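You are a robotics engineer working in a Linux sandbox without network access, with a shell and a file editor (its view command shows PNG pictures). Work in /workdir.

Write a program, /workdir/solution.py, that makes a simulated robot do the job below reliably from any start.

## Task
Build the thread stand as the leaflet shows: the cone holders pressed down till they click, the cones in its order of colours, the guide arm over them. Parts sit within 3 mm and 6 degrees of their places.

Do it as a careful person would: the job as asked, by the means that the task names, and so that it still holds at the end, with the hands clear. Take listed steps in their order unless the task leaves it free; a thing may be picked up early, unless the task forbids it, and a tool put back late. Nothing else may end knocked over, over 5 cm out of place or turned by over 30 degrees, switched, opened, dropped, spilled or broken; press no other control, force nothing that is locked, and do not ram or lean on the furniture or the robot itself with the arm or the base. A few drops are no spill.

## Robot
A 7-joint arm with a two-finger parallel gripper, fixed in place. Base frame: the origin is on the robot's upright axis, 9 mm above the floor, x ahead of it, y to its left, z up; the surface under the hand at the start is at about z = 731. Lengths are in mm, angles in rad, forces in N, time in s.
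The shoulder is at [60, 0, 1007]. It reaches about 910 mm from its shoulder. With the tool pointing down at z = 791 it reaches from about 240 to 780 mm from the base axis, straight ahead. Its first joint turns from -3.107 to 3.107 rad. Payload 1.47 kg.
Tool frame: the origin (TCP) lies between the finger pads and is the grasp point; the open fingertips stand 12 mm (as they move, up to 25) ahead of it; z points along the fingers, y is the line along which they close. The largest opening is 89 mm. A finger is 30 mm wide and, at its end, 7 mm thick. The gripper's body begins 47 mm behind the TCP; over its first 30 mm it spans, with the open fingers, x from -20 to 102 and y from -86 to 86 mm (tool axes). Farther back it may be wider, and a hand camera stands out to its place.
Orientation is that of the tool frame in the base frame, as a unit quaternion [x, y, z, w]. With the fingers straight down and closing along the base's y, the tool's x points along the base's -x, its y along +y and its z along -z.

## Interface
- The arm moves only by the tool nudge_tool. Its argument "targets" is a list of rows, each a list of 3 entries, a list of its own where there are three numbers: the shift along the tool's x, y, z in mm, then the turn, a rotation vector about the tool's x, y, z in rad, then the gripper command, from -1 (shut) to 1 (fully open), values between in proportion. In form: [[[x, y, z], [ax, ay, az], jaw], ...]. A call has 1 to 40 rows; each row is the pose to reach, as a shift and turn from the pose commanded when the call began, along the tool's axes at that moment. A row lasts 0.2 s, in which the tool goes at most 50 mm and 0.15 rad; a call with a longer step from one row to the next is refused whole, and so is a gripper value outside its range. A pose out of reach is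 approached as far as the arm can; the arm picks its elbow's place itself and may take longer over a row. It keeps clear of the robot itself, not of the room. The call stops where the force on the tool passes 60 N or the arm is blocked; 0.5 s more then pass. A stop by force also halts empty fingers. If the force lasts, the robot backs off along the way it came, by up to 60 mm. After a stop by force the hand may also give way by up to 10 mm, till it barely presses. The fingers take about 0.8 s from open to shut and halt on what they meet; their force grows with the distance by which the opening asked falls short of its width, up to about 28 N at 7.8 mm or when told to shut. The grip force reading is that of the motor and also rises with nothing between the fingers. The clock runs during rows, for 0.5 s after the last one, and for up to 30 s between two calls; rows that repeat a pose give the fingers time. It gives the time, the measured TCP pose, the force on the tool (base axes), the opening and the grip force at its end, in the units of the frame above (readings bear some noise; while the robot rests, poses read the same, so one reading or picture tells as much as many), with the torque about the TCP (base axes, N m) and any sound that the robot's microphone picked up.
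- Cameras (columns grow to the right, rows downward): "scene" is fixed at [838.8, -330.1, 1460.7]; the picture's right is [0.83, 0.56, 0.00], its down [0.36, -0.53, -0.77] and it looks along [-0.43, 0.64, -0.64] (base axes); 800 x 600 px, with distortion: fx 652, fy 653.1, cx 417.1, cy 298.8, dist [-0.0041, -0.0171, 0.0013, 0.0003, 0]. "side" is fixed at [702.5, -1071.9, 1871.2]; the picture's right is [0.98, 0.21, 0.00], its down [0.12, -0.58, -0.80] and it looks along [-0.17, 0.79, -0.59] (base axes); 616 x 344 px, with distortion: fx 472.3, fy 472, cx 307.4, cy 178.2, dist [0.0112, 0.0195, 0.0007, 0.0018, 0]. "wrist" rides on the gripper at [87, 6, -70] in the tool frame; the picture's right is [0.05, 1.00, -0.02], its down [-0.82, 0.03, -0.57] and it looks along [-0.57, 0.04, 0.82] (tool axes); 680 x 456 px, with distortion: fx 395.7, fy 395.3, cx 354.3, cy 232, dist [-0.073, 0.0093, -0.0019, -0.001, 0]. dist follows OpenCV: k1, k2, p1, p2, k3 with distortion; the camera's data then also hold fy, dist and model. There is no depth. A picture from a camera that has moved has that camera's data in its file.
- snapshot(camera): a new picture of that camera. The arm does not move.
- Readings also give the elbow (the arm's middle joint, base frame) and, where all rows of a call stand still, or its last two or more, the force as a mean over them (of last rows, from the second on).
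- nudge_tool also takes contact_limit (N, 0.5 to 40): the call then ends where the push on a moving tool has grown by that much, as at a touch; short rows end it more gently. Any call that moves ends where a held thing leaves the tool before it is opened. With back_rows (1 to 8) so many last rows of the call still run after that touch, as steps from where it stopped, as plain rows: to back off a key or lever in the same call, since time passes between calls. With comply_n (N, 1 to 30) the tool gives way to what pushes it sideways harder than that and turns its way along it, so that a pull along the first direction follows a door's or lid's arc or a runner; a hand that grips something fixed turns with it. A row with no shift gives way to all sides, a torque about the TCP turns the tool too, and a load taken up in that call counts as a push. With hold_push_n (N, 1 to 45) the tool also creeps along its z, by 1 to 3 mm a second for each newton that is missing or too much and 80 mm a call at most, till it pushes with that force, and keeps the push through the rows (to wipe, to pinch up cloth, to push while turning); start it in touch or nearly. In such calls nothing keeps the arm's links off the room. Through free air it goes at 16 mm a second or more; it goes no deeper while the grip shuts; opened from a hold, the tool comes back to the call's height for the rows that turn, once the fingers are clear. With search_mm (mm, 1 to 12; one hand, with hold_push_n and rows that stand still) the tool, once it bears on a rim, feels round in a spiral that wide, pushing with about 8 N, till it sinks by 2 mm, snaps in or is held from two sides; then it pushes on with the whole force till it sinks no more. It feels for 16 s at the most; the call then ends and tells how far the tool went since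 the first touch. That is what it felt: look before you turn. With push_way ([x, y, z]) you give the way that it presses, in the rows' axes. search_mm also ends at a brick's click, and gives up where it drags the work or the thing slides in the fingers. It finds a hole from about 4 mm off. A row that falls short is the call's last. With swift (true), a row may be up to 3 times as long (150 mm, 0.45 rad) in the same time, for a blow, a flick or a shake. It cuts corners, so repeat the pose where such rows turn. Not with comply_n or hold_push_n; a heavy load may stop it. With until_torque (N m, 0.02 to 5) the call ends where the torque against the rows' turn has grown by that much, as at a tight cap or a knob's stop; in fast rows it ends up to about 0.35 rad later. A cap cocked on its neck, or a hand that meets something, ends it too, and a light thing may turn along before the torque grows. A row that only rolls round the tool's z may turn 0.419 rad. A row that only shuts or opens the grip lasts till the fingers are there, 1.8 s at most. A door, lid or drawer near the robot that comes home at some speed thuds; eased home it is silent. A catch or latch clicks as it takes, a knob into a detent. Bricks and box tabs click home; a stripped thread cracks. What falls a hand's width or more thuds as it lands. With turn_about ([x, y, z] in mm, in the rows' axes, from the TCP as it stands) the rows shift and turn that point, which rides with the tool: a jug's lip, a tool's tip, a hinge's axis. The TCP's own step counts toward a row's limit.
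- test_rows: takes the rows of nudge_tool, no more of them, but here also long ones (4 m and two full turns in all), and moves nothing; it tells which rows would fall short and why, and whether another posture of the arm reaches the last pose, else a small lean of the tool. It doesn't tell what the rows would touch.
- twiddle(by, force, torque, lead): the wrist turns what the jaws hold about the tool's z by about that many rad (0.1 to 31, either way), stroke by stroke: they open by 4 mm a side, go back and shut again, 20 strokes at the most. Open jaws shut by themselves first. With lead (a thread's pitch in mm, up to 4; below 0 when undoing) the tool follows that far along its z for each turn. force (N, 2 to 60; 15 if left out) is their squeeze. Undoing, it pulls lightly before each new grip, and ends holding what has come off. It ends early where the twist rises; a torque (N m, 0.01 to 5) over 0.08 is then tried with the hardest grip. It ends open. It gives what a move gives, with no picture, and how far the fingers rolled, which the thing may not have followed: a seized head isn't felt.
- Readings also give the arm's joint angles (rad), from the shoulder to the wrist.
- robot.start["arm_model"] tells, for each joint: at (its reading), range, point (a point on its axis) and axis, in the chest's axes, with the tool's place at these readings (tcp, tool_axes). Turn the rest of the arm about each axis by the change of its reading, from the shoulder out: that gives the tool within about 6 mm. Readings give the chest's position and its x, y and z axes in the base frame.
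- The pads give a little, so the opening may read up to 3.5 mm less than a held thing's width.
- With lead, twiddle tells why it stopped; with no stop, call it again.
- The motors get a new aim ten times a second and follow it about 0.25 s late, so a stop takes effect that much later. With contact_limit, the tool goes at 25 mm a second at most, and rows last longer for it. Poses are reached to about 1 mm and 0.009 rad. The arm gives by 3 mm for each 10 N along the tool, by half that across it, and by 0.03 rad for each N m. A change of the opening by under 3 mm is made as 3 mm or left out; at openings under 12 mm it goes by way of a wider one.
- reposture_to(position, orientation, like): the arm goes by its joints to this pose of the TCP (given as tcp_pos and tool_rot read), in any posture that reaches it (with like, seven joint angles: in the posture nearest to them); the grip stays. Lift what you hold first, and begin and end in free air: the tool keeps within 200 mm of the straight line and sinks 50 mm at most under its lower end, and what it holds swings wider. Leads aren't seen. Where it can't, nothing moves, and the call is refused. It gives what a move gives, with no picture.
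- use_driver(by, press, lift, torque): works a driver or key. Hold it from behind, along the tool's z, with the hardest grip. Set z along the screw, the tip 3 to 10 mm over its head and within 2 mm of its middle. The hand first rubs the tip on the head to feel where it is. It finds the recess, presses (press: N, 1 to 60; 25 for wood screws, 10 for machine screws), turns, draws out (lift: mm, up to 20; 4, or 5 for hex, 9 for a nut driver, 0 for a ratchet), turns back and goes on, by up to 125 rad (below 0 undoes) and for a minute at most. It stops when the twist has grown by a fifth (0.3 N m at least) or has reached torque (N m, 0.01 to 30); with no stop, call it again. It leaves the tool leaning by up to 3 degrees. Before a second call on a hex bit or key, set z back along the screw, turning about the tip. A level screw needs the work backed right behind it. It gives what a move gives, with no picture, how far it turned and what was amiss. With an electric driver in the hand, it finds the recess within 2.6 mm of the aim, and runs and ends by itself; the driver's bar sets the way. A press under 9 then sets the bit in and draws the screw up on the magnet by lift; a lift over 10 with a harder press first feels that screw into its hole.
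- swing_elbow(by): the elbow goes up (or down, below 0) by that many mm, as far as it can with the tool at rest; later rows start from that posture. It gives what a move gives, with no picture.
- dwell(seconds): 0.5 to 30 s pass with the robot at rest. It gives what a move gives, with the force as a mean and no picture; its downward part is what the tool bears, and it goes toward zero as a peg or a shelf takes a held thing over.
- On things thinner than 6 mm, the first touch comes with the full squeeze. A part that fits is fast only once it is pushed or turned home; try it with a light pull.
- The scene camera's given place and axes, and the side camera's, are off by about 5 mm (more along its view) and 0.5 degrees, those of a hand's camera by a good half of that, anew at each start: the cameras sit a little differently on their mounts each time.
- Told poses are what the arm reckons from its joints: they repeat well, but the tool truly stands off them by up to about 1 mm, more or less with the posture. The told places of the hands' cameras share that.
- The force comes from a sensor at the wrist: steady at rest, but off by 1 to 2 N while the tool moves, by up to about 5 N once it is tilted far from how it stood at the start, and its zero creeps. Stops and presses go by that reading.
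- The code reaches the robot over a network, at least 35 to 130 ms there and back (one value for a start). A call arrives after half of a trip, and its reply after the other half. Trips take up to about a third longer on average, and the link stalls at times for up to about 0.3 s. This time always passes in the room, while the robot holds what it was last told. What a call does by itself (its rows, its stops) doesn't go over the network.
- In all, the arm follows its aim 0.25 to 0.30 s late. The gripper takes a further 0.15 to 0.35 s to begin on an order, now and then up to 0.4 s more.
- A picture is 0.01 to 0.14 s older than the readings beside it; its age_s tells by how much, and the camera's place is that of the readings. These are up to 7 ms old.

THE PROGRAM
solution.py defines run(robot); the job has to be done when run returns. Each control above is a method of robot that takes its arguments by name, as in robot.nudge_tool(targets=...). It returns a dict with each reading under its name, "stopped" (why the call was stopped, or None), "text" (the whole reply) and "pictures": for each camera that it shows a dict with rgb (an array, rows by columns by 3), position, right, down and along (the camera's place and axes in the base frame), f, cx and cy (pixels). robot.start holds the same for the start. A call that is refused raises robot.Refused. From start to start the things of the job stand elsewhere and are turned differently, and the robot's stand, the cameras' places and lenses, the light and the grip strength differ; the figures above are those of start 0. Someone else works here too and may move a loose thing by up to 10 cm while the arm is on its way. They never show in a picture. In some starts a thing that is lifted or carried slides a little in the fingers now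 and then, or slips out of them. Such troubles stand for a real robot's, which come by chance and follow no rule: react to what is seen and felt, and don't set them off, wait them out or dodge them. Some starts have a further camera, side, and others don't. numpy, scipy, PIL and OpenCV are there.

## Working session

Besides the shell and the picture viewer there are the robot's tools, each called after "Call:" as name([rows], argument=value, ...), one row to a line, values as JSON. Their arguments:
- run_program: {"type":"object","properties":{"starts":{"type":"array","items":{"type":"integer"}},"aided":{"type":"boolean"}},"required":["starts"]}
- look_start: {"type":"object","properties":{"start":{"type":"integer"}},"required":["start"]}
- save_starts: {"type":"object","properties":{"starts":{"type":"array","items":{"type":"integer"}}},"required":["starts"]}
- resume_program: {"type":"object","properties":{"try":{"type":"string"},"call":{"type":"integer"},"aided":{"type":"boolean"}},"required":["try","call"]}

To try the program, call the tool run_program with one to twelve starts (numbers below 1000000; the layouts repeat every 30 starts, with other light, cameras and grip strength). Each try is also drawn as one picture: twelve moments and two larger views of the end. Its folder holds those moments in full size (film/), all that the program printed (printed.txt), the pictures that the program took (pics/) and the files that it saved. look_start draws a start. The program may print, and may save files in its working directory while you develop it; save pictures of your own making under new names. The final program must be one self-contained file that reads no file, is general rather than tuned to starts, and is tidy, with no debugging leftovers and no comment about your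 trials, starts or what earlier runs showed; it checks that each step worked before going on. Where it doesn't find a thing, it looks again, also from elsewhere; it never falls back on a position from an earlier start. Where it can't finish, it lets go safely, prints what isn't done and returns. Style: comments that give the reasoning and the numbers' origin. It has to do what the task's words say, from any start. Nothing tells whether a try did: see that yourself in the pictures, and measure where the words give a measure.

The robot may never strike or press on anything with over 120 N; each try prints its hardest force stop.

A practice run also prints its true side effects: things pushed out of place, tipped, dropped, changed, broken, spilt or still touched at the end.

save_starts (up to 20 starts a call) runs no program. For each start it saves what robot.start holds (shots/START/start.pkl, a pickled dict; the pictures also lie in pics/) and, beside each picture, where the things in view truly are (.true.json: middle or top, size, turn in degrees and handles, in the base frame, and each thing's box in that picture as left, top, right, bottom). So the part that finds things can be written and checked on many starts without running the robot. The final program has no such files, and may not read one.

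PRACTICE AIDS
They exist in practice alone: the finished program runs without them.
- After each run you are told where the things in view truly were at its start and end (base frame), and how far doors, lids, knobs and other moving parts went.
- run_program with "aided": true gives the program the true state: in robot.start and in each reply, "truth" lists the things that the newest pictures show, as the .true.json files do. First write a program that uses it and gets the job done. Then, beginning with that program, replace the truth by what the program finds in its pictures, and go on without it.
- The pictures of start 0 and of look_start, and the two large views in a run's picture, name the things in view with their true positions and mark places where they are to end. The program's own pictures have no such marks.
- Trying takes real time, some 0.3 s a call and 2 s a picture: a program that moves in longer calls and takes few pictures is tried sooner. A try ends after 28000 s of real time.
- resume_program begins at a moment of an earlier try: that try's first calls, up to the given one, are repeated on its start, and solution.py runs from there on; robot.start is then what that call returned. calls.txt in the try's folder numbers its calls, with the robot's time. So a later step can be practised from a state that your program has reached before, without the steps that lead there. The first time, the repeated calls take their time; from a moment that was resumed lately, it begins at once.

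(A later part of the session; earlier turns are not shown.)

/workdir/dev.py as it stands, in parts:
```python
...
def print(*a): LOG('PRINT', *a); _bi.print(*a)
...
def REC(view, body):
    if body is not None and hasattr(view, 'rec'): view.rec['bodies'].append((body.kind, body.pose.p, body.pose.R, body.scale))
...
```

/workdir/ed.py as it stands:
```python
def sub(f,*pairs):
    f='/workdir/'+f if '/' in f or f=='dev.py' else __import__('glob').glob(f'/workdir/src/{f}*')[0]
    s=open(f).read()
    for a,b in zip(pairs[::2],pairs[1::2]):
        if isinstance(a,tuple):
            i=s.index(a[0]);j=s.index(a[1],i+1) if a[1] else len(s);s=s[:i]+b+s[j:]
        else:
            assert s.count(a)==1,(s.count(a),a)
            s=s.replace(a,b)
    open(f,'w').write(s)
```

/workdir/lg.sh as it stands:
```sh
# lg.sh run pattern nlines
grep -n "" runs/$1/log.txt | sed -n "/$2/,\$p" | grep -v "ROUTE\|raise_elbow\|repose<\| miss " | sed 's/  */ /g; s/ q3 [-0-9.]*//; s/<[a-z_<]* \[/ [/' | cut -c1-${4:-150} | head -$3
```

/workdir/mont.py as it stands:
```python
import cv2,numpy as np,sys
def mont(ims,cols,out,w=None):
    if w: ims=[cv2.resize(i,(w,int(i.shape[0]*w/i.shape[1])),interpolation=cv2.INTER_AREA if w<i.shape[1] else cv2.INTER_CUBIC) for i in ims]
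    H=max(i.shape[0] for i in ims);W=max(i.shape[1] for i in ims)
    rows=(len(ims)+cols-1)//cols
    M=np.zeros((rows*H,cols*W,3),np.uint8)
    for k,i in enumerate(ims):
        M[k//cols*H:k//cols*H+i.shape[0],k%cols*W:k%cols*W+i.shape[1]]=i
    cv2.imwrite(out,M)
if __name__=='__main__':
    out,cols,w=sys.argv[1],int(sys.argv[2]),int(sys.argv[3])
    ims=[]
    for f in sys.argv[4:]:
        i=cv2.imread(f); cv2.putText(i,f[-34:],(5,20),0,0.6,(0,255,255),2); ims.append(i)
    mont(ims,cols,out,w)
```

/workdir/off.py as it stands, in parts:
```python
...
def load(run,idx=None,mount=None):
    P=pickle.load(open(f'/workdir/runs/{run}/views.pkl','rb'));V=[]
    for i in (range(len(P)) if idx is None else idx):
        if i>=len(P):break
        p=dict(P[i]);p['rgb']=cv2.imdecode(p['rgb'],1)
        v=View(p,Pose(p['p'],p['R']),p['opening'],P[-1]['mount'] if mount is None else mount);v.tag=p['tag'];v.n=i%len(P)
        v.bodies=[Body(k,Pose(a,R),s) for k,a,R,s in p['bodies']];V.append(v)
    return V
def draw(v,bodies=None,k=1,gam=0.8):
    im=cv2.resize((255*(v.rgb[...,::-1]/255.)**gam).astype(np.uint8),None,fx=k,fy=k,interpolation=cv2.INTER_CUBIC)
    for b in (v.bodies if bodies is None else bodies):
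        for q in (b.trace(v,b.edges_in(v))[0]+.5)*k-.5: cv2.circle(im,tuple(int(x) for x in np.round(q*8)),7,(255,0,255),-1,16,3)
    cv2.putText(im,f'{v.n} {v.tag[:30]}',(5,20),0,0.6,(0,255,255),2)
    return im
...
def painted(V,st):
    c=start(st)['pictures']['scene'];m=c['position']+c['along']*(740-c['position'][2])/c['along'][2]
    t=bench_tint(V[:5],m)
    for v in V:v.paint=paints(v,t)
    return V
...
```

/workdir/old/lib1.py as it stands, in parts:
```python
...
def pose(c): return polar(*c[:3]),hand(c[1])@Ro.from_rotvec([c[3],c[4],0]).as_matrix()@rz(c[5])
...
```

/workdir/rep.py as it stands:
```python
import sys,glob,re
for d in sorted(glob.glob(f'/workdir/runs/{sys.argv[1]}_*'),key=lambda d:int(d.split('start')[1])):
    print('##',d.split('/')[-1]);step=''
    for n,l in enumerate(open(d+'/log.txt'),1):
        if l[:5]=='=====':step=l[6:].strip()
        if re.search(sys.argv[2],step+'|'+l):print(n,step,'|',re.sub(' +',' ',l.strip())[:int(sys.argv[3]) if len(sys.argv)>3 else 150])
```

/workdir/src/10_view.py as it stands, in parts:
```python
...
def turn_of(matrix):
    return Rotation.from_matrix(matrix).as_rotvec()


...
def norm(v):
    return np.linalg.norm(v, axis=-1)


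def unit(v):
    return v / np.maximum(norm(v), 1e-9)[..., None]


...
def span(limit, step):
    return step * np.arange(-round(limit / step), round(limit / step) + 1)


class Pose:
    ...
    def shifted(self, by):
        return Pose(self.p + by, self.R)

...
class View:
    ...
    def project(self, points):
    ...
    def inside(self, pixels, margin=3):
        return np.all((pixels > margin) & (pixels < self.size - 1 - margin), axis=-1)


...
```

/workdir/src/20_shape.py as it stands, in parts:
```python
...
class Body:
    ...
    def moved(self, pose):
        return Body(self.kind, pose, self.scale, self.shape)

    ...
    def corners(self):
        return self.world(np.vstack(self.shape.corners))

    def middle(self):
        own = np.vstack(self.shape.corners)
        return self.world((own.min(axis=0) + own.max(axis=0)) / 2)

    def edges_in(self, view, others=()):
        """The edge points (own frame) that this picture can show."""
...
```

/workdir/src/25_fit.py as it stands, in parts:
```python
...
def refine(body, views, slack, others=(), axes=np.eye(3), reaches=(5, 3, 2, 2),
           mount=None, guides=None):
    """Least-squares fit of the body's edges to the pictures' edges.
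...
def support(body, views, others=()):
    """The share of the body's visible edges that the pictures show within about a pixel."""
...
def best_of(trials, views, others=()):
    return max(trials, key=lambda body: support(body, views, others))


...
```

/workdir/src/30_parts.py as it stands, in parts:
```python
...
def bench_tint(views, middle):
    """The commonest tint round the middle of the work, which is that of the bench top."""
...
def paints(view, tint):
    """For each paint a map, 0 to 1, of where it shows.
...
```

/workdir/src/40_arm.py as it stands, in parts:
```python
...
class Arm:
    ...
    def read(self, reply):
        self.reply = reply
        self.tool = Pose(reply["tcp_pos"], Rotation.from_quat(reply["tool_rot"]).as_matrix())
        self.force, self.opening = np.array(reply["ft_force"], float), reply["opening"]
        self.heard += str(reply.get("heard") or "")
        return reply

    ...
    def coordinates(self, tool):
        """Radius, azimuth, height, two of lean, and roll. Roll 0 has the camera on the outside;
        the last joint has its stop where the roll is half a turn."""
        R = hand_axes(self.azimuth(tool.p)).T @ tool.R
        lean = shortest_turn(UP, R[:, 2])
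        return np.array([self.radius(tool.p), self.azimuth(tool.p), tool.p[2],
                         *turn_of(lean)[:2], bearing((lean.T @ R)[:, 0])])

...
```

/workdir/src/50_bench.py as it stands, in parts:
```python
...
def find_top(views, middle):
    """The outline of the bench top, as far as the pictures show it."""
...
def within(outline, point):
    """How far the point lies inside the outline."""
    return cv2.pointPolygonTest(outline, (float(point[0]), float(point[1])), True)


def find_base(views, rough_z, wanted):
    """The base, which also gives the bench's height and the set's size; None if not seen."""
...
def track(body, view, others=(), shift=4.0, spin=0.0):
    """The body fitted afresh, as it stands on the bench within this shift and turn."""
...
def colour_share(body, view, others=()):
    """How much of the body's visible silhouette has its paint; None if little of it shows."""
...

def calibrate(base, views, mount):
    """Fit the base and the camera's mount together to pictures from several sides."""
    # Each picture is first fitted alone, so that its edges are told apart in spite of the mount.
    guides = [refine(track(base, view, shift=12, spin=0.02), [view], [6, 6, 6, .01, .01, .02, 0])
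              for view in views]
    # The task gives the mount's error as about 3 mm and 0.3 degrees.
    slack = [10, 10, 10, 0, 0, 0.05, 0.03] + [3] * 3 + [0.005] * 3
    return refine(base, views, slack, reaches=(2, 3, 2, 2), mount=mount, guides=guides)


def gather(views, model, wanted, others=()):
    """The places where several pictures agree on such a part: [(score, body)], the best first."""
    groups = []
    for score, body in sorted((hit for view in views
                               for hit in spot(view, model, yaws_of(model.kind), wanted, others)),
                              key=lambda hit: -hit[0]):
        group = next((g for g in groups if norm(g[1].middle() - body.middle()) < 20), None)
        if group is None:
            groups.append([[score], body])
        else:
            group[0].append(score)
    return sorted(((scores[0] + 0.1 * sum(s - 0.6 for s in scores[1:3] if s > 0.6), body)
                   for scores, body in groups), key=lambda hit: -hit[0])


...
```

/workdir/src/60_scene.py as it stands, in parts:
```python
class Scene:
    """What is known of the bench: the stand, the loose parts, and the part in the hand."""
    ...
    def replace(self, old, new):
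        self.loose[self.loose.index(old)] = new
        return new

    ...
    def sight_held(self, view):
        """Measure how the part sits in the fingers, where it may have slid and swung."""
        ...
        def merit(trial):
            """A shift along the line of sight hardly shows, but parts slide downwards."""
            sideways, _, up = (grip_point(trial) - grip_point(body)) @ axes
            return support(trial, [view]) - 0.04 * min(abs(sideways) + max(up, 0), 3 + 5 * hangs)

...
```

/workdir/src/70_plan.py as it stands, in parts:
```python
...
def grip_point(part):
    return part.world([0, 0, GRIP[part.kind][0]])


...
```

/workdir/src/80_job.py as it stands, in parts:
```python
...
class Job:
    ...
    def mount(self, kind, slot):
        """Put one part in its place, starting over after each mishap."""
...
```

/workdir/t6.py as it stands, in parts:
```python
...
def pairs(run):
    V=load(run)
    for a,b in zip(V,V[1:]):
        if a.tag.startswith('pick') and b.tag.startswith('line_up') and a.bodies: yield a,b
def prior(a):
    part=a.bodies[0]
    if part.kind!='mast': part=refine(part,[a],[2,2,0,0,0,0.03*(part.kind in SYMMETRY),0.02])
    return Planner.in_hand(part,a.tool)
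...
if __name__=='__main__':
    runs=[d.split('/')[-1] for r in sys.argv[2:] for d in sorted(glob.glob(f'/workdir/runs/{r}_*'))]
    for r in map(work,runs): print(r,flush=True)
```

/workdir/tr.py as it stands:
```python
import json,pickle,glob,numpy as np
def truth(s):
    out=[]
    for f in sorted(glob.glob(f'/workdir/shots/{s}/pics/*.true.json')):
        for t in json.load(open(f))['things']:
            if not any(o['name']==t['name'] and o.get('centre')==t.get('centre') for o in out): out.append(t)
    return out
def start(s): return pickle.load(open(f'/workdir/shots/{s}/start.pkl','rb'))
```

View /workdir/v/a.png

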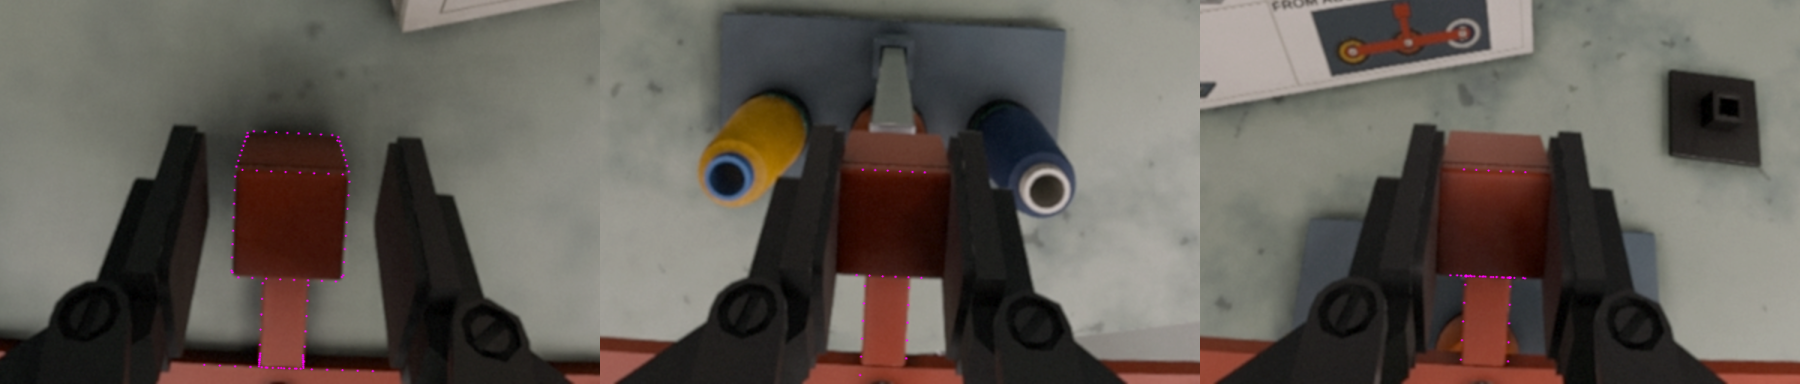

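```bash
cd /workdir && python3 - <<'E'
from ed import sub
sub('60',('        def merit(trial):','        seen = max(trials'),'''        def merit(trial):
            """Few edges show between the fingers, and a wrong pose may fit them. So a fit has to
            be the better, the more it differs from a plain slide downwards."""
            sideways, _, up = (grip_point(trial) - grip_point(body)) @ axes
            swing = norm(turn_of(trial.pose.R @ body.pose.R.T))
            odd = 0.05 * abs(sideways) + max(0.05 * up, -(0.03 if hangs else 0.01) * up) + 1.5 * swing
            shown = min(1, len(trial.edges_in(view)) / (0.85 * len(body.edges_in(view)) + 1))
            return shown * support(trial, [view]) - min(odd, 0.25)

''','support(seen, [view])); REC(view, seen)\n        share = colour_share(seen, view) if body','support(seen, [view]), support(trials[0], [view])); REC(view, seen)\n        share = colour_share(seen, view) if body')
sub('70',('            # The guide arm\'s bar can swing','        best = None'),'''            options.append((6 * abs(lean) + 0.5 * abs(arm.coordinates(tool)[5]), tool))
''')
E
cat > t7.py <<'E'
from t6 import *
import off
off.LOG=lambda *a: L.append(a)
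for run in [d.split('/')[-1] for r in sys.argv[1:] for d in sorted(glob.glob(f'/workdir/runs/{r}_*'))]:
    out=[]
    V=load(run,range(5))
    c=start(int(run.split('start')[1])%30)['pictures']['scene'];t=bench_tint(V[:5],c['position']+c['along']*(740-c['position'][2])/c['along'][2])
    for a,view in pairs(run):
        view.paint=paints(view,t)
        s=Scene(None,None);s.held=prior(a);L=[]
        try: s.sight_held(view)
        except Trouble: out.append('FAIL')
        l=L[-1]
        if abs(l[2][0])>0.8 or abs(l[2][2])>2.3 or abs(l[3][1])>1 or l[5]<0.6: out.append(f"{view.n}{s.held.kind[:2]}({l[2][0]:.1f},{l[2][2]:.1f},{l[3][1]:.1f}°,{l[4]:.2f}/{l[5]:.2f})".replace('0.','.'))
    print(run[9:],' '.join(out))
E
OMP_NUM_THREADS=1 python3 t7.py 018 020; python3 rep.py 020 '\|(FEEL|FOOT|RIM)' | awk '/^##/{printf "\n%s ",$2;next}{printf "%s%s:%.1f ",substr($2,1,2),substr($5,1,2),$6}'
```

```text
12 43cu(1.7,1.0,2.2°,.80/.45) 68na(-1.0,1.4,.3°,.65/.59)
19 
21 48ho(.4,.1,1.2°,.77/.67)
24 68ma(.0,.9,.3°,.49/.53)
29 40cu(.0,2.3,-.1°,.83/.83) 61ru(-.9,.8,.2°,.82/.78) 65na(-.9,1.2,.4°,.70/.68) 69ma(-1.3,2.1,.5°,.74/.60)
36 64ma(-.0,-.6,-.0°,.68/.54)
41 29di(.4,6.0,-.2°,.72/.17) 75ru(2.3,1.3,2.2°,.79/.58)
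5 60ru(.1,4.4,-.1°,.79/.33) 64na(-.9,1.1,.2°,.74/.70)
100 30cu(.6,4.2,-.3°,.73/.70) 35cu(.1,3.2,-.4°,.59/.58) 60ru(-.9,1.4,-.1°,.77/.62)
14 25di(.1,-.4,11.2°,.71/.37) 30cu(.9,.0,.4°,.85/.81) 65na(-.4,.6,-.3°,.61/.55) 69ma(1.9,-1.4,-.5°,.63/.54)
15 
16 25cu(2.4,.5,.4°,.84/.66) 35cu(1.4,.1,.3°,.82/.76) 44ho(-.0,6.3,.1°,.75/.09) 52go(-.1,2.8,-.1°,.78/.76)
17 21di(-2.2,1.7,.0°,.77/.51) 60ru(-.0,2.3,-.1°,.73/.73) 64na(-.1,-.5,-.5°,.65/.59) 72gu(-.0,3.3,-.0°,.81/.78)
22 30cu(-2.1,-.2,.5°,.82/.77)
26 17di(-2.9,4.0,.1°,.83/.45) 58di(-.1,-.8,17.0°,.77/.38) 87cu(-.0,2.4,.9°,.80/.80)
27 44ho(-1.1,.7,.3°,.77/.68) 64na(-.8,.8,-.1°,.66/.60)
28 25cu(1.7,-7.5,.4°,.84/.27) 35cu(.9,.7,-.5°,.76/.72)
65 
79 64ma(-.0,.0,-.6°,.59/.60)
89 35cu(.8,.2,.1°,.80/.77) 44ho(.2,5.9,.6°,.78/.11) 52go(1.0,.6,-.2°,.80/.78) 64ma(1.9,.4,.1°,.76/.52)

020_start14 cuFE:0.7 cuFE:-0.1 cuFE:0.4 maFO:-0.5 maRI:2.8 maFO:0.0 
020_start15 cuFE:1.3 cuFE:1.6 cuFE:0.7 
020_start16 cuFE:0.3 cuFE:0.4 cuFE:0.3 maFO:1.0 
020_start17 cuFE:0.7 cuFE:1.1 cuFE:1.1 maFO:3.0 
020_start22 cuFE:0.5 cuFE:2.1 cuFE:1.1 maFO:2.0 
020_start26 cuFE:-2.0 cuFE:-0.7 cuFE:-0.8 
020_start27 cuFE:0.9 cuFE:0.6 cuFE:0.2 maFO:0.5 
020_start28 cuFE:1.0 cuFE:0.6 cuFE:-0.1 maFO:0.5 
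020_start65 cuFE:-0.3 cuFE:-0.7 cuFE:-0.7 maFO:0.8 
020_start79 cuFE:0.2 cuFE:1.3 cuFE:0.6 maFO:-2.0 
020_start89 cuFE:0.1 cuFE:0.2 cuFE:1.0 maFO:0.0 guRI:-4.9 guRI:-3.8 
020_start100 cuFE:1.2 cuFE:0.5 cuFE:-1.6 maFO:1.0 
```

```bash
cd /workdir && grep -n "CALIB\|MEASURE dish" runs/020_start26/log.txt; sh lg.sh 020_start26 "===== dish" 400 130 | grep -v "glide\|VIEW.*\(overview\|look_round\)\|share\|anew\|grip \[" | head -64
```

```text
28:CALIB [ 465.73 -124.42  739.23] 1.048 [0.39 0.34 0.27 0.35] [-2.9   0.64  7.27  0.    0.01 -0.  ]
38:MEASURE dish [321.31  45.96 744.73] 0.966 0.579
39:MEASURE dish [314.07 261.49 744.73] 0.939 0.656
40:MEASURE dish [369.83 199.63 744.73] 0.915 0.617
56:===== dish -1
59: VIEW 11 pick<mount
60:SIGHT dish [319.36 48.91 739.23] [-1.95 2.95 0. ] yaw 0.0 tilt 0.0 sup 0.533 col 0.919
61:GRASP dish [263.8 0.19 761.28 0. 0. -0. ] 0.0
64: 56.1 lower [318.5 49.3 761.3] F [ 0.1 -0.2 0.1] op 78.0 0.0 
65: VIEW 12 pick<mount
66:SIGHT dish [319.18 47.98 739.23] [-0.18 -0.93 0. ] yaw 0.0 tilt 0.0 sup 0.278 col 0.909
67:PRINT dish: the picture no longer shows the dish where it was
81:ANEW dish (array([318.43, 48.26, 740.3 ]), 0.3069216138830537)
84: VIEW 15 pick<mount
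85:SIGHT dish [366.74 197.9 739.23] [-3.09 -1.73 0. ] yaw 0.0 tilt 0.0 sup 0.535 col 0.941
86:GRASP dish [364.84 0.57 761.28 0. 0. -1.05] 0.524
89: 76.0 lower [366.7 198.1 761.4] F [ 0.4 -0.1 -0.1] op 78.0 0.1 
90: VIEW 16 pick<mount
91:SIGHT dish [367.12 199.18 739.23] [0.38 1.28 0. ] yaw 0.0 tilt 0.0 sup 0.306 col 0.884
93:GRIP 59.55 59.5 27.8
96: VIEW 17 line_up<thread<insert<mount
97:HELD [-1.42 -1.43 26.15] [-2.76 1.46 3.76] [-0.26 0.04 0. ] 0.832
98:BASE [ 0.49 -1.8 0. ] -0.19 0.376
100: 90.0 lower [435.2 -40.6 850. ] F [-2.5 3. 1.1] op 59.5 27.4 
102: 93.0 lower [435.9 -41.5 791.2] F [ 0. 0.1 -0.1] op 59.5 27.9 
103:OVER SEAT [-0.04 0.52 11.89] 12
106: VIEW 18 is_seated<mount
107:BASE [ 1.04 -0.93 0. ] 0.436 0.438
108:PLACED dish [-0.28 0.43 -1.72] 1.007 0.647 0.865
109:===== dish 0
112: VIEW 19 pick<mount
113:SIGHT dish [312.19 262.88 739.23] [-1.89 1.39 0. ] yaw 0.0 tilt 0.0 sup 0.528 col 0.964
114:GRASP dish [364.07 0.81 761.28 0. 0. 0. ] 0.0
117: 105.8 lower [311.7 262.7 761.2] F [-0.2 -0.3 0. ] op 77.6 0.1 
118: VIEW 20 pick<mount
119:SIGHT dish [312.47 262.61 739.23] [ 0.28 -0.27 0. ] yaw 0.0 tilt 0.0 sup 0.315 col 0.864
120:PRINT dish: the picture no longer shows the dish where it was
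134:ANEW dish (array([311.27, 261.82, 740.43]), 0.04449026229910786)
137: VIEW 23 pick<mount
138:SIGHT dish [309.23 262.19 734.93] [-2.27 0.46 0. ] yaw -2.807 tilt 0.044 sup 0.869 col 0.953
140:GRASP dish [387.18 0.77 761.23 0. 0. 0.49] 0.243
143: 125.3 lower [337.2 270.6 761.4] F [ 0.5 -0.3 0.2] op 77.6 0.0 
144: VIEW 24 pick<mount
145:SIGHT dish [308.68 262.33 734.93] [-0.56 0.15 0. ] yaw -2.807 tilt 0.044 sup 0.584 col 0.796
147:GRIP 59.82 52.0 27.1
148:PRINT dish: the fingers closed to 52 mm, not on its 60 mm
164:ANEW dish (array([309.42, 262.81, 739.85]), 0.035704541744008694)
167: VIEW 27 pick<mount
168:SIGHT dish [309.66 259.89 734.35] [ 0.08 -2.8 0. ] yaw -3.157 tilt 0.036 sup 0.646 col 0.661
169:GRASP dish [545.84 0.99 761.23 0. 0. -0.34] 0.168
172: 148.0 lower [357.8 457.3 760.7] F [ 0.1 -0.1 0.3] op 78.0 0.1 
173: VIEW 28 pick<mount
174:SIGHT dish [309.66 259.89 734.35] [0. 0. 0.] yaw -3.157 tilt 0.036 sup 0.0 col None
175:PRINT dish: the picture no longer shows the dish where it was
188:ANEW dish (array([310.54, 262.87, 740. ]), 0.20834318149082293)
191: VIEW 31 pick<mount
192:SIGHT dish [306.34 260.75 734.08] [-3.49 -1.23 -0.54] yaw -3.035 tilt 0.209 sup 0.749 col 0.972
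194:GRASP dish [678.78 0.8 761.23 0. 0. 0.02] 0.01
197: 167.3 lower [534.4 485.7 760.1] F [ 0.3 -0.3 0. ] op 78.0 0.0 
199: VIEW 32 pick<mount
200:SIGHT dish [306.34 260.75 734.08] [0. 0. 0.] yaw -3.035 tilt 0.209 sup 0.0 col None
201:PRINT dish: the picture no longer shows the dish where it was
211:ANEW dish None
232:ANEW dish (array([312.43, 262.55, 744.73]), 0.0)
235: VIEW 40 pick<mount
236:SIGHT dish [310.19 263.63 739.23] [-2.24 1.08 0. ] yaw 0.0 tilt 0.0 sup 0.522 col 0.966
237:GRASP dish [363.23 0.81 761.28 0. 0. -0. ] 0.0
240: 199.2 lower [310.2 263.9 761.2] F [-0.1 -0.2 0. ] op 78.0 0.0 
```

```bash
cd /workdir && cat > t9.py <<'E'
from off import *
import off
def prep(run):
    st=int(run.split('start')[1])%30
    V=painted(load(run,range(24),np.zeros(6)),st)
    far=[v for v in V if v.tag.startswith('overview<survey')];close=[v for v in V if v.tag=='survey']
    c=start(st)['pictures']['scene'];m=c['position']+c['along']*(740-c['position'][2])/c['along'][2]
    top=find_top(far,m);base=find_base(far,740,lambda p:within(top,p)>0)
    return base,close,[v for v in far if v.inside(v.project(base.corners())).mean()>0.7]
if __name__=='__main__':
    base,close,far=prep('020_start26');print(base.pose.p,base.scale,[round(support(base,[v]),2) for v in far])
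    G=[refine(track(base, view, shift=12, spin=0.02), [view], [6, 6, 6, .01, .01, .02, 0]) for view in close+far]
    for g,v in zip(G,close+far):print(g.pose.p-base.pose.p,round(support(g,[v]),2))
    mont([draw(v,[g]) for g,v in zip(G,close)],2,'/workdir/v/a.png',600)
    print([ (t['centre'],t['size'],t.get('foot_top_z')) for t in (truth(26) if isinstance(truth(26),list) else truth(26).values()) if 'base' in str(t)][:1])
E
python3 t9.py; grep -h CALIB runs/020*/log.txt
```

```text
[ 464.86 -119.89  746.62] 1.0610526405217757 [np.float64(0.71), np.float64(0.49), np.float64(0.49), np.float64(0.45)]
[ 1.03 -6.34 -2.22] 0.46
[ 0.47 -0.06 -2.47] 0.5
[  6.84 -10.37  -0.26] 0.38
[ 1.28 -7.2  -4.3 ] 0.49
[-5.58 -2.62  0.34] 0.85
[-0.56  1.    3.08] 0.51
[-0.47 -0.83 -0.44] 0.5
[-3.43 -2.98 -4.5 ] 0.57
[([486.0, -118.0, 784.0], [271.0, 130.0, 94.0], [737.0, 831.0])]
CALIB [379.46 443.93 730.25] 1.072 [0.85 0.75 0.78 0.73] [-1.22 -2.18  0.33 -0.   -0.   -0.  ]
CALIB [379.73 411.82 748.81] 0.972 [0.82 0.78 0.82 0.76] [-2.57  2.48  1.27  0.    0.    0.  ]
CALIB [500.98  14.67 735.01] 1.057 [0.73 0.75 0.72 0.68] [ 1.    1.29  3.58 -0.   -0.   -0.  ]
CALIB [371.8  427.21 733.56] 0.975 [0.78 0.72 0.76 0.73] [ 4.74 -2.09  0.04  0.    0.    0.  ]
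CALIB [393.66 406.41 749.45] 1.014 [0.69 0.65 0.73 0.67] [-0.45  2.95  4.69  0.    0.    0.  ]
CALIB [449.17 -40.25 746.21] 1.024 [0.75 0.71 0.66 0.69] [ 1.63 -1.26 -1.2   0.   -0.    0.  ]
CALIB [ 465.73 -124.42  739.23] 1.048 [0.39 0.34 0.27 0.35] [-2.9   0.64  7.27  0.    0.01 -0.  ]
CALIB [375.24 368.77 734.  ] 0.971 [0.82 0.78 0.73 0.72] [-2.    0.5   2.94  0.    0.    0.  ]
CALIB [411.   321.5  736.71] 0.96 [0.84 0.78 0.83 0.73] [ 0.3  -2.77  4.   -0.01  0.   -0.01]
CALIB [496.41 -88.57 740.64] 0.999 [0.81 0.74 0.81 0.7 ] [-2.47  2.37  4.01  0.   -0.   -0.01]
CALIB [579.18  70.21 738.85] 1.064 [0.84 0.83 0.84 0.79] [ 1.29  2.33  1.91 -0.   -0.    0.  ]
CALIB [403.01 361.   736.07] 1.052 [0.69 0.64 0.7  0.62] [-1.16 -0.68  0.48  0.    0.    0.01]
```

View /workdir/v/a.png

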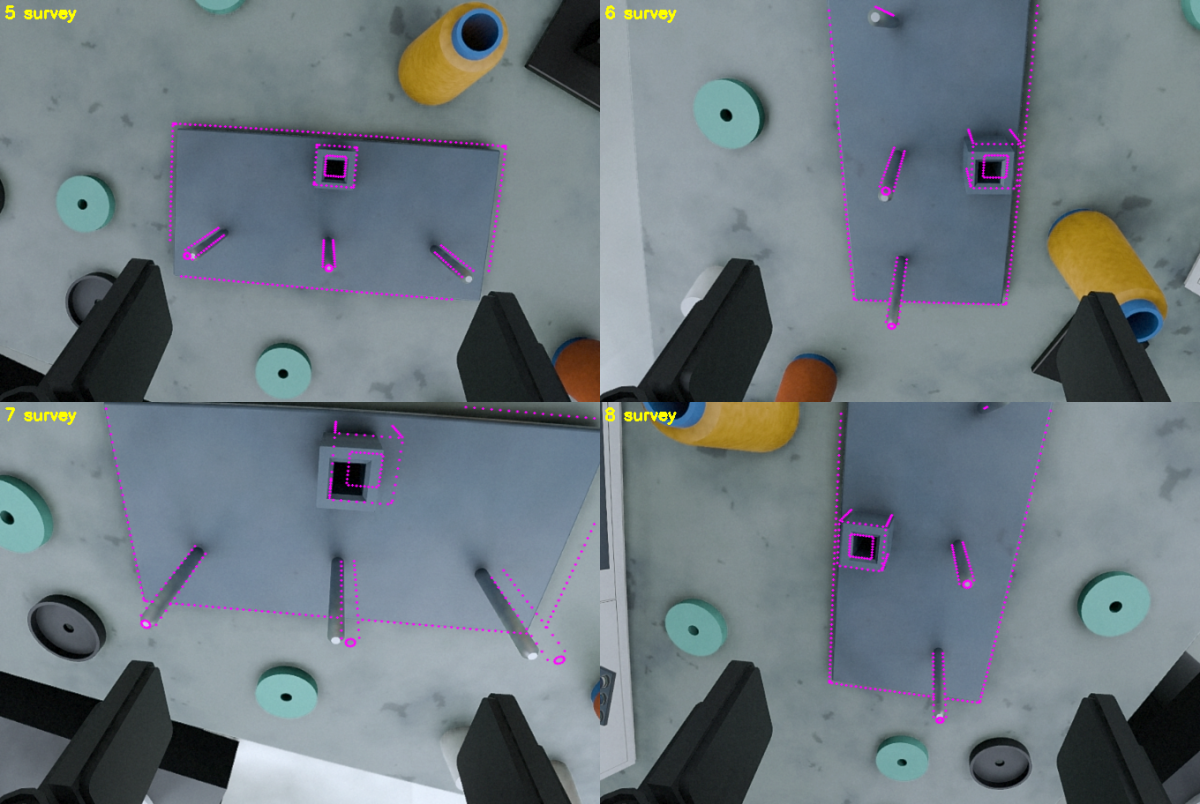

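```bash
cd /workdir && python3 - <<'E'
from ed import sub
sub('50',('def calibrate(','def gather('),'''def calibrate(base, views, mount):
    """Fit the base and the camera's mount together to pictures from several sides."""
    for depths, shift in ((span(24, 8), 16), (span(4, 4), 6)):
        # Each picture is first fitted alone, which tells its edges apart in spite of the mount.
        guides = []
        for view in views:
            sight = unit(base.middle() - view.camera.p)
            trials = [track(base.moved(base.pose.shifted(depth * sight)), view, (), shift, 0.02)
                      for depth in depths]
            guides.append(best_of([refine(b, [view], [6, 6, 6, 0.01, 0.01, 0.02, 0])
                                   for b in trials], [view]))
        # The task gives the mount's error as about 3 mm and 0.3 degrees.
        slack = [10, 10, 10, 0, 0, 0.05, 0.03] + [3] * 3 + [0.005] * 3
        base = refine(base, views, slack, reaches=(2, 3, 2, 2), mount=mount, guides=guides)
    return base


''')
E
cat > t10.py <<'E'
from t9 import *
for run in [d.split('/')[-1] for r in sys.argv[1:] for d in sorted(glob.glob(f'/workdir/runs/{r}_*'))]:
    base,close,far=prep(run);m=np.zeros(6);t=time.time();z0=base.pose.p[2]
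    base=calibrate(base,close+far,m)
    T=[t for t in (lambda x:x if isinstance(x,list) else x.values())(truth(int(run.split('start')[1])%30)) if 'stand base' in str(t)][0]
    print(run[9:],round(z0-T['foot_top_z'][0],1),round(base.pose.p[2]-T['foot_top_z'][0],1),round(base.scale/T['size'][0]*260,3),np.array([support(base,[v]) for v in close]),m[:3],round(time.time()-t))
E
OMP_NUM_THREADS=1 python3 t10.py 020
```

```text
100 -1.1 0.3 0.999 [0.86 0.75 0.78 0.73] [-1.23 -2.17  0.32] 11
14 -0.9 0.8 0.995 [0.82 0.78 0.82 0.76] [-2.56  2.48  1.27] 11
15 -0.2 1.0 0.996 [0.73 0.75 0.72 0.68] [1.   1.3  3.58] 10
16 3.0 -0.4 0.998 [0.78 0.72 0.76 0.73] [ 4.73 -2.09  0.05] 12
17 3.6 1.5 0.991 [0.69 0.65 0.73 0.67] [-0.45  2.94  4.7 ] 11
22 4.2 1.2 0.993 [0.75 0.71 0.66 0.68] [ 1.63 -1.28 -1.18] 10
26 9.6 1.8 0.995 [0.76 0.74 0.83 0.67] [-0.94 -0.26  3.39] 10
27 3.8 1.0 0.994 [0.82 0.78 0.73 0.72] [-2.    0.5   2.94] 10
28 2.5 0.7 0.998 [0.84 0.78 0.83 0.73] [ 0.3  -2.78  4.01] 10
65 -3.6 0.7 0.998 [0.81 0.74 0.81 0.7 ] [-2.47  2.41  4.04] 10
79 -1.1 1.9 0.995 [0.84 0.83 0.84 0.78] [1.29 2.33 1.91] 12Traceback (most recent call last):
  File "/workdir/t10.py", line 5, in <module>
    T=[t for t in (lambda x:x if isinstance(x,list) else x.values())(truth(int(run.split('start')[1])%30)) if 'stand base' in str(t)][0]
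      ~~~~~~~~~~~~~~~~~~~~~~~~~~~~~~~~~~~~~~~~~~~~~~~~~~~~~~~~~~~~~~~~~~~~~~~~~~~~~~~~~~~~~~~~~~~~~~~~~~~~~~~~~~~~~~~~~~~~~~~~~~~~~~~^^^
IndexError: list index out of range
```

```bash
cd /workdir && cat > slips.py <<'E'
import glob,re,sys
for d in sorted(sum((glob.glob(f'runs/{r}_*') for r in sys.argv[1:]),[])):
    L=open(d+'/log.txt').read().split('\n')
    for i,l in enumerate(L):
        if l[:5]=='=====':step=l[6:]
        if 'PRINT' in l and 'slipped' in l:
            g=next(x for x in L[i::-1] if 'shut_on' in x);s=next(x for x in L[i::-1] if 'stopped' in x)
            P=lambda s:[float(x) for x in re.findall(r'\[([^\]]*)\]',s)[0].split()]
            an=[x for x in L[i:i+120] if x[:4]=='ANEW'][:1];gr=[x for x in L[i:] if x[:5]=='GRASP'][:1]
            e=[round(a-b) for a,b in zip(P(an[0].replace(',',' ')),P(g))]+[an[0].split()[-1][:4]] if an and 'None' not in an[0] else None
            print(d[5:],step,'dt',round(float(s.split()[0])-float(g.split()[0]),1),[round(a-b) for a,b in zip(P(s),P(g))],'thud' in s,'->',e,gr and gr[0][-22:])
E
python3 slips.py 018 020; grep -m1 -h "left the tool" runs/020_start15/calls.txt runs/020_start15/log.txt | cut -c1-300
```

```text
018_start41 dish 0 dt 2.2 [2, -9, 138] True -> [5, -13, -20, '0.05'] .     0.     0.  ] 0.0
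018_start41 cushion 1 dt 2.3 [-4, -15, 136] False -> [-3, -6, -20, '0.0)'] .     0.    -0.  ] 0.0
018_start41 rust 0 dt 2.5 [-46, 47, 111] True -> [13, 169, -64, '1.67'] 2   0.2   -2.3 ] 2.952
020_start100 holder -1 dt 3.6 [-80, 142, 135] True -> [12, 66, -23, '1.67']     0.    -0.52] 0.262
020_start100 guide 0 dt 2.4 [-3, -21, 159] False -> [2, 5, -22, '0.0)'] 6   0.54  -0.46] 4.828
020_start15 cushion 0 dt 3.6 [140, -161, 136] True -> [121, -128, -19, '0.0)'] .     0.    -0.  ] 0.0
020_start15 holder 0 dt 1.9 [3, 1, 135] False -> [44, -56, -23, '1.67'] 3   0.07  -1.05] 2.211
020_start16 rust 0 dt 5.4 [-187, 189, 287] True -> [-50, 35, -62, '1.67']     0.     0.16] 0.082
020_start17 cushion 0 dt 1.8 [0, -1, 86] False -> [1, -1, -21, '0.0)'] .     0.     0.  ] 0.0
020_start28 holder 0 dt 5.5 [-152, 265, 259] True -> [-108, 111, -23, '1.67']     0.    -2.36] 1.178
    185.9 glide<travel<line_up<thread<in [449.6 234.3 895.4] F [-0.3 -0.1  0. ] op 6.4 2.4 q3 -0.3 {'heard': 'thud'} stopped in row 16: the held thing left the tool; the
```

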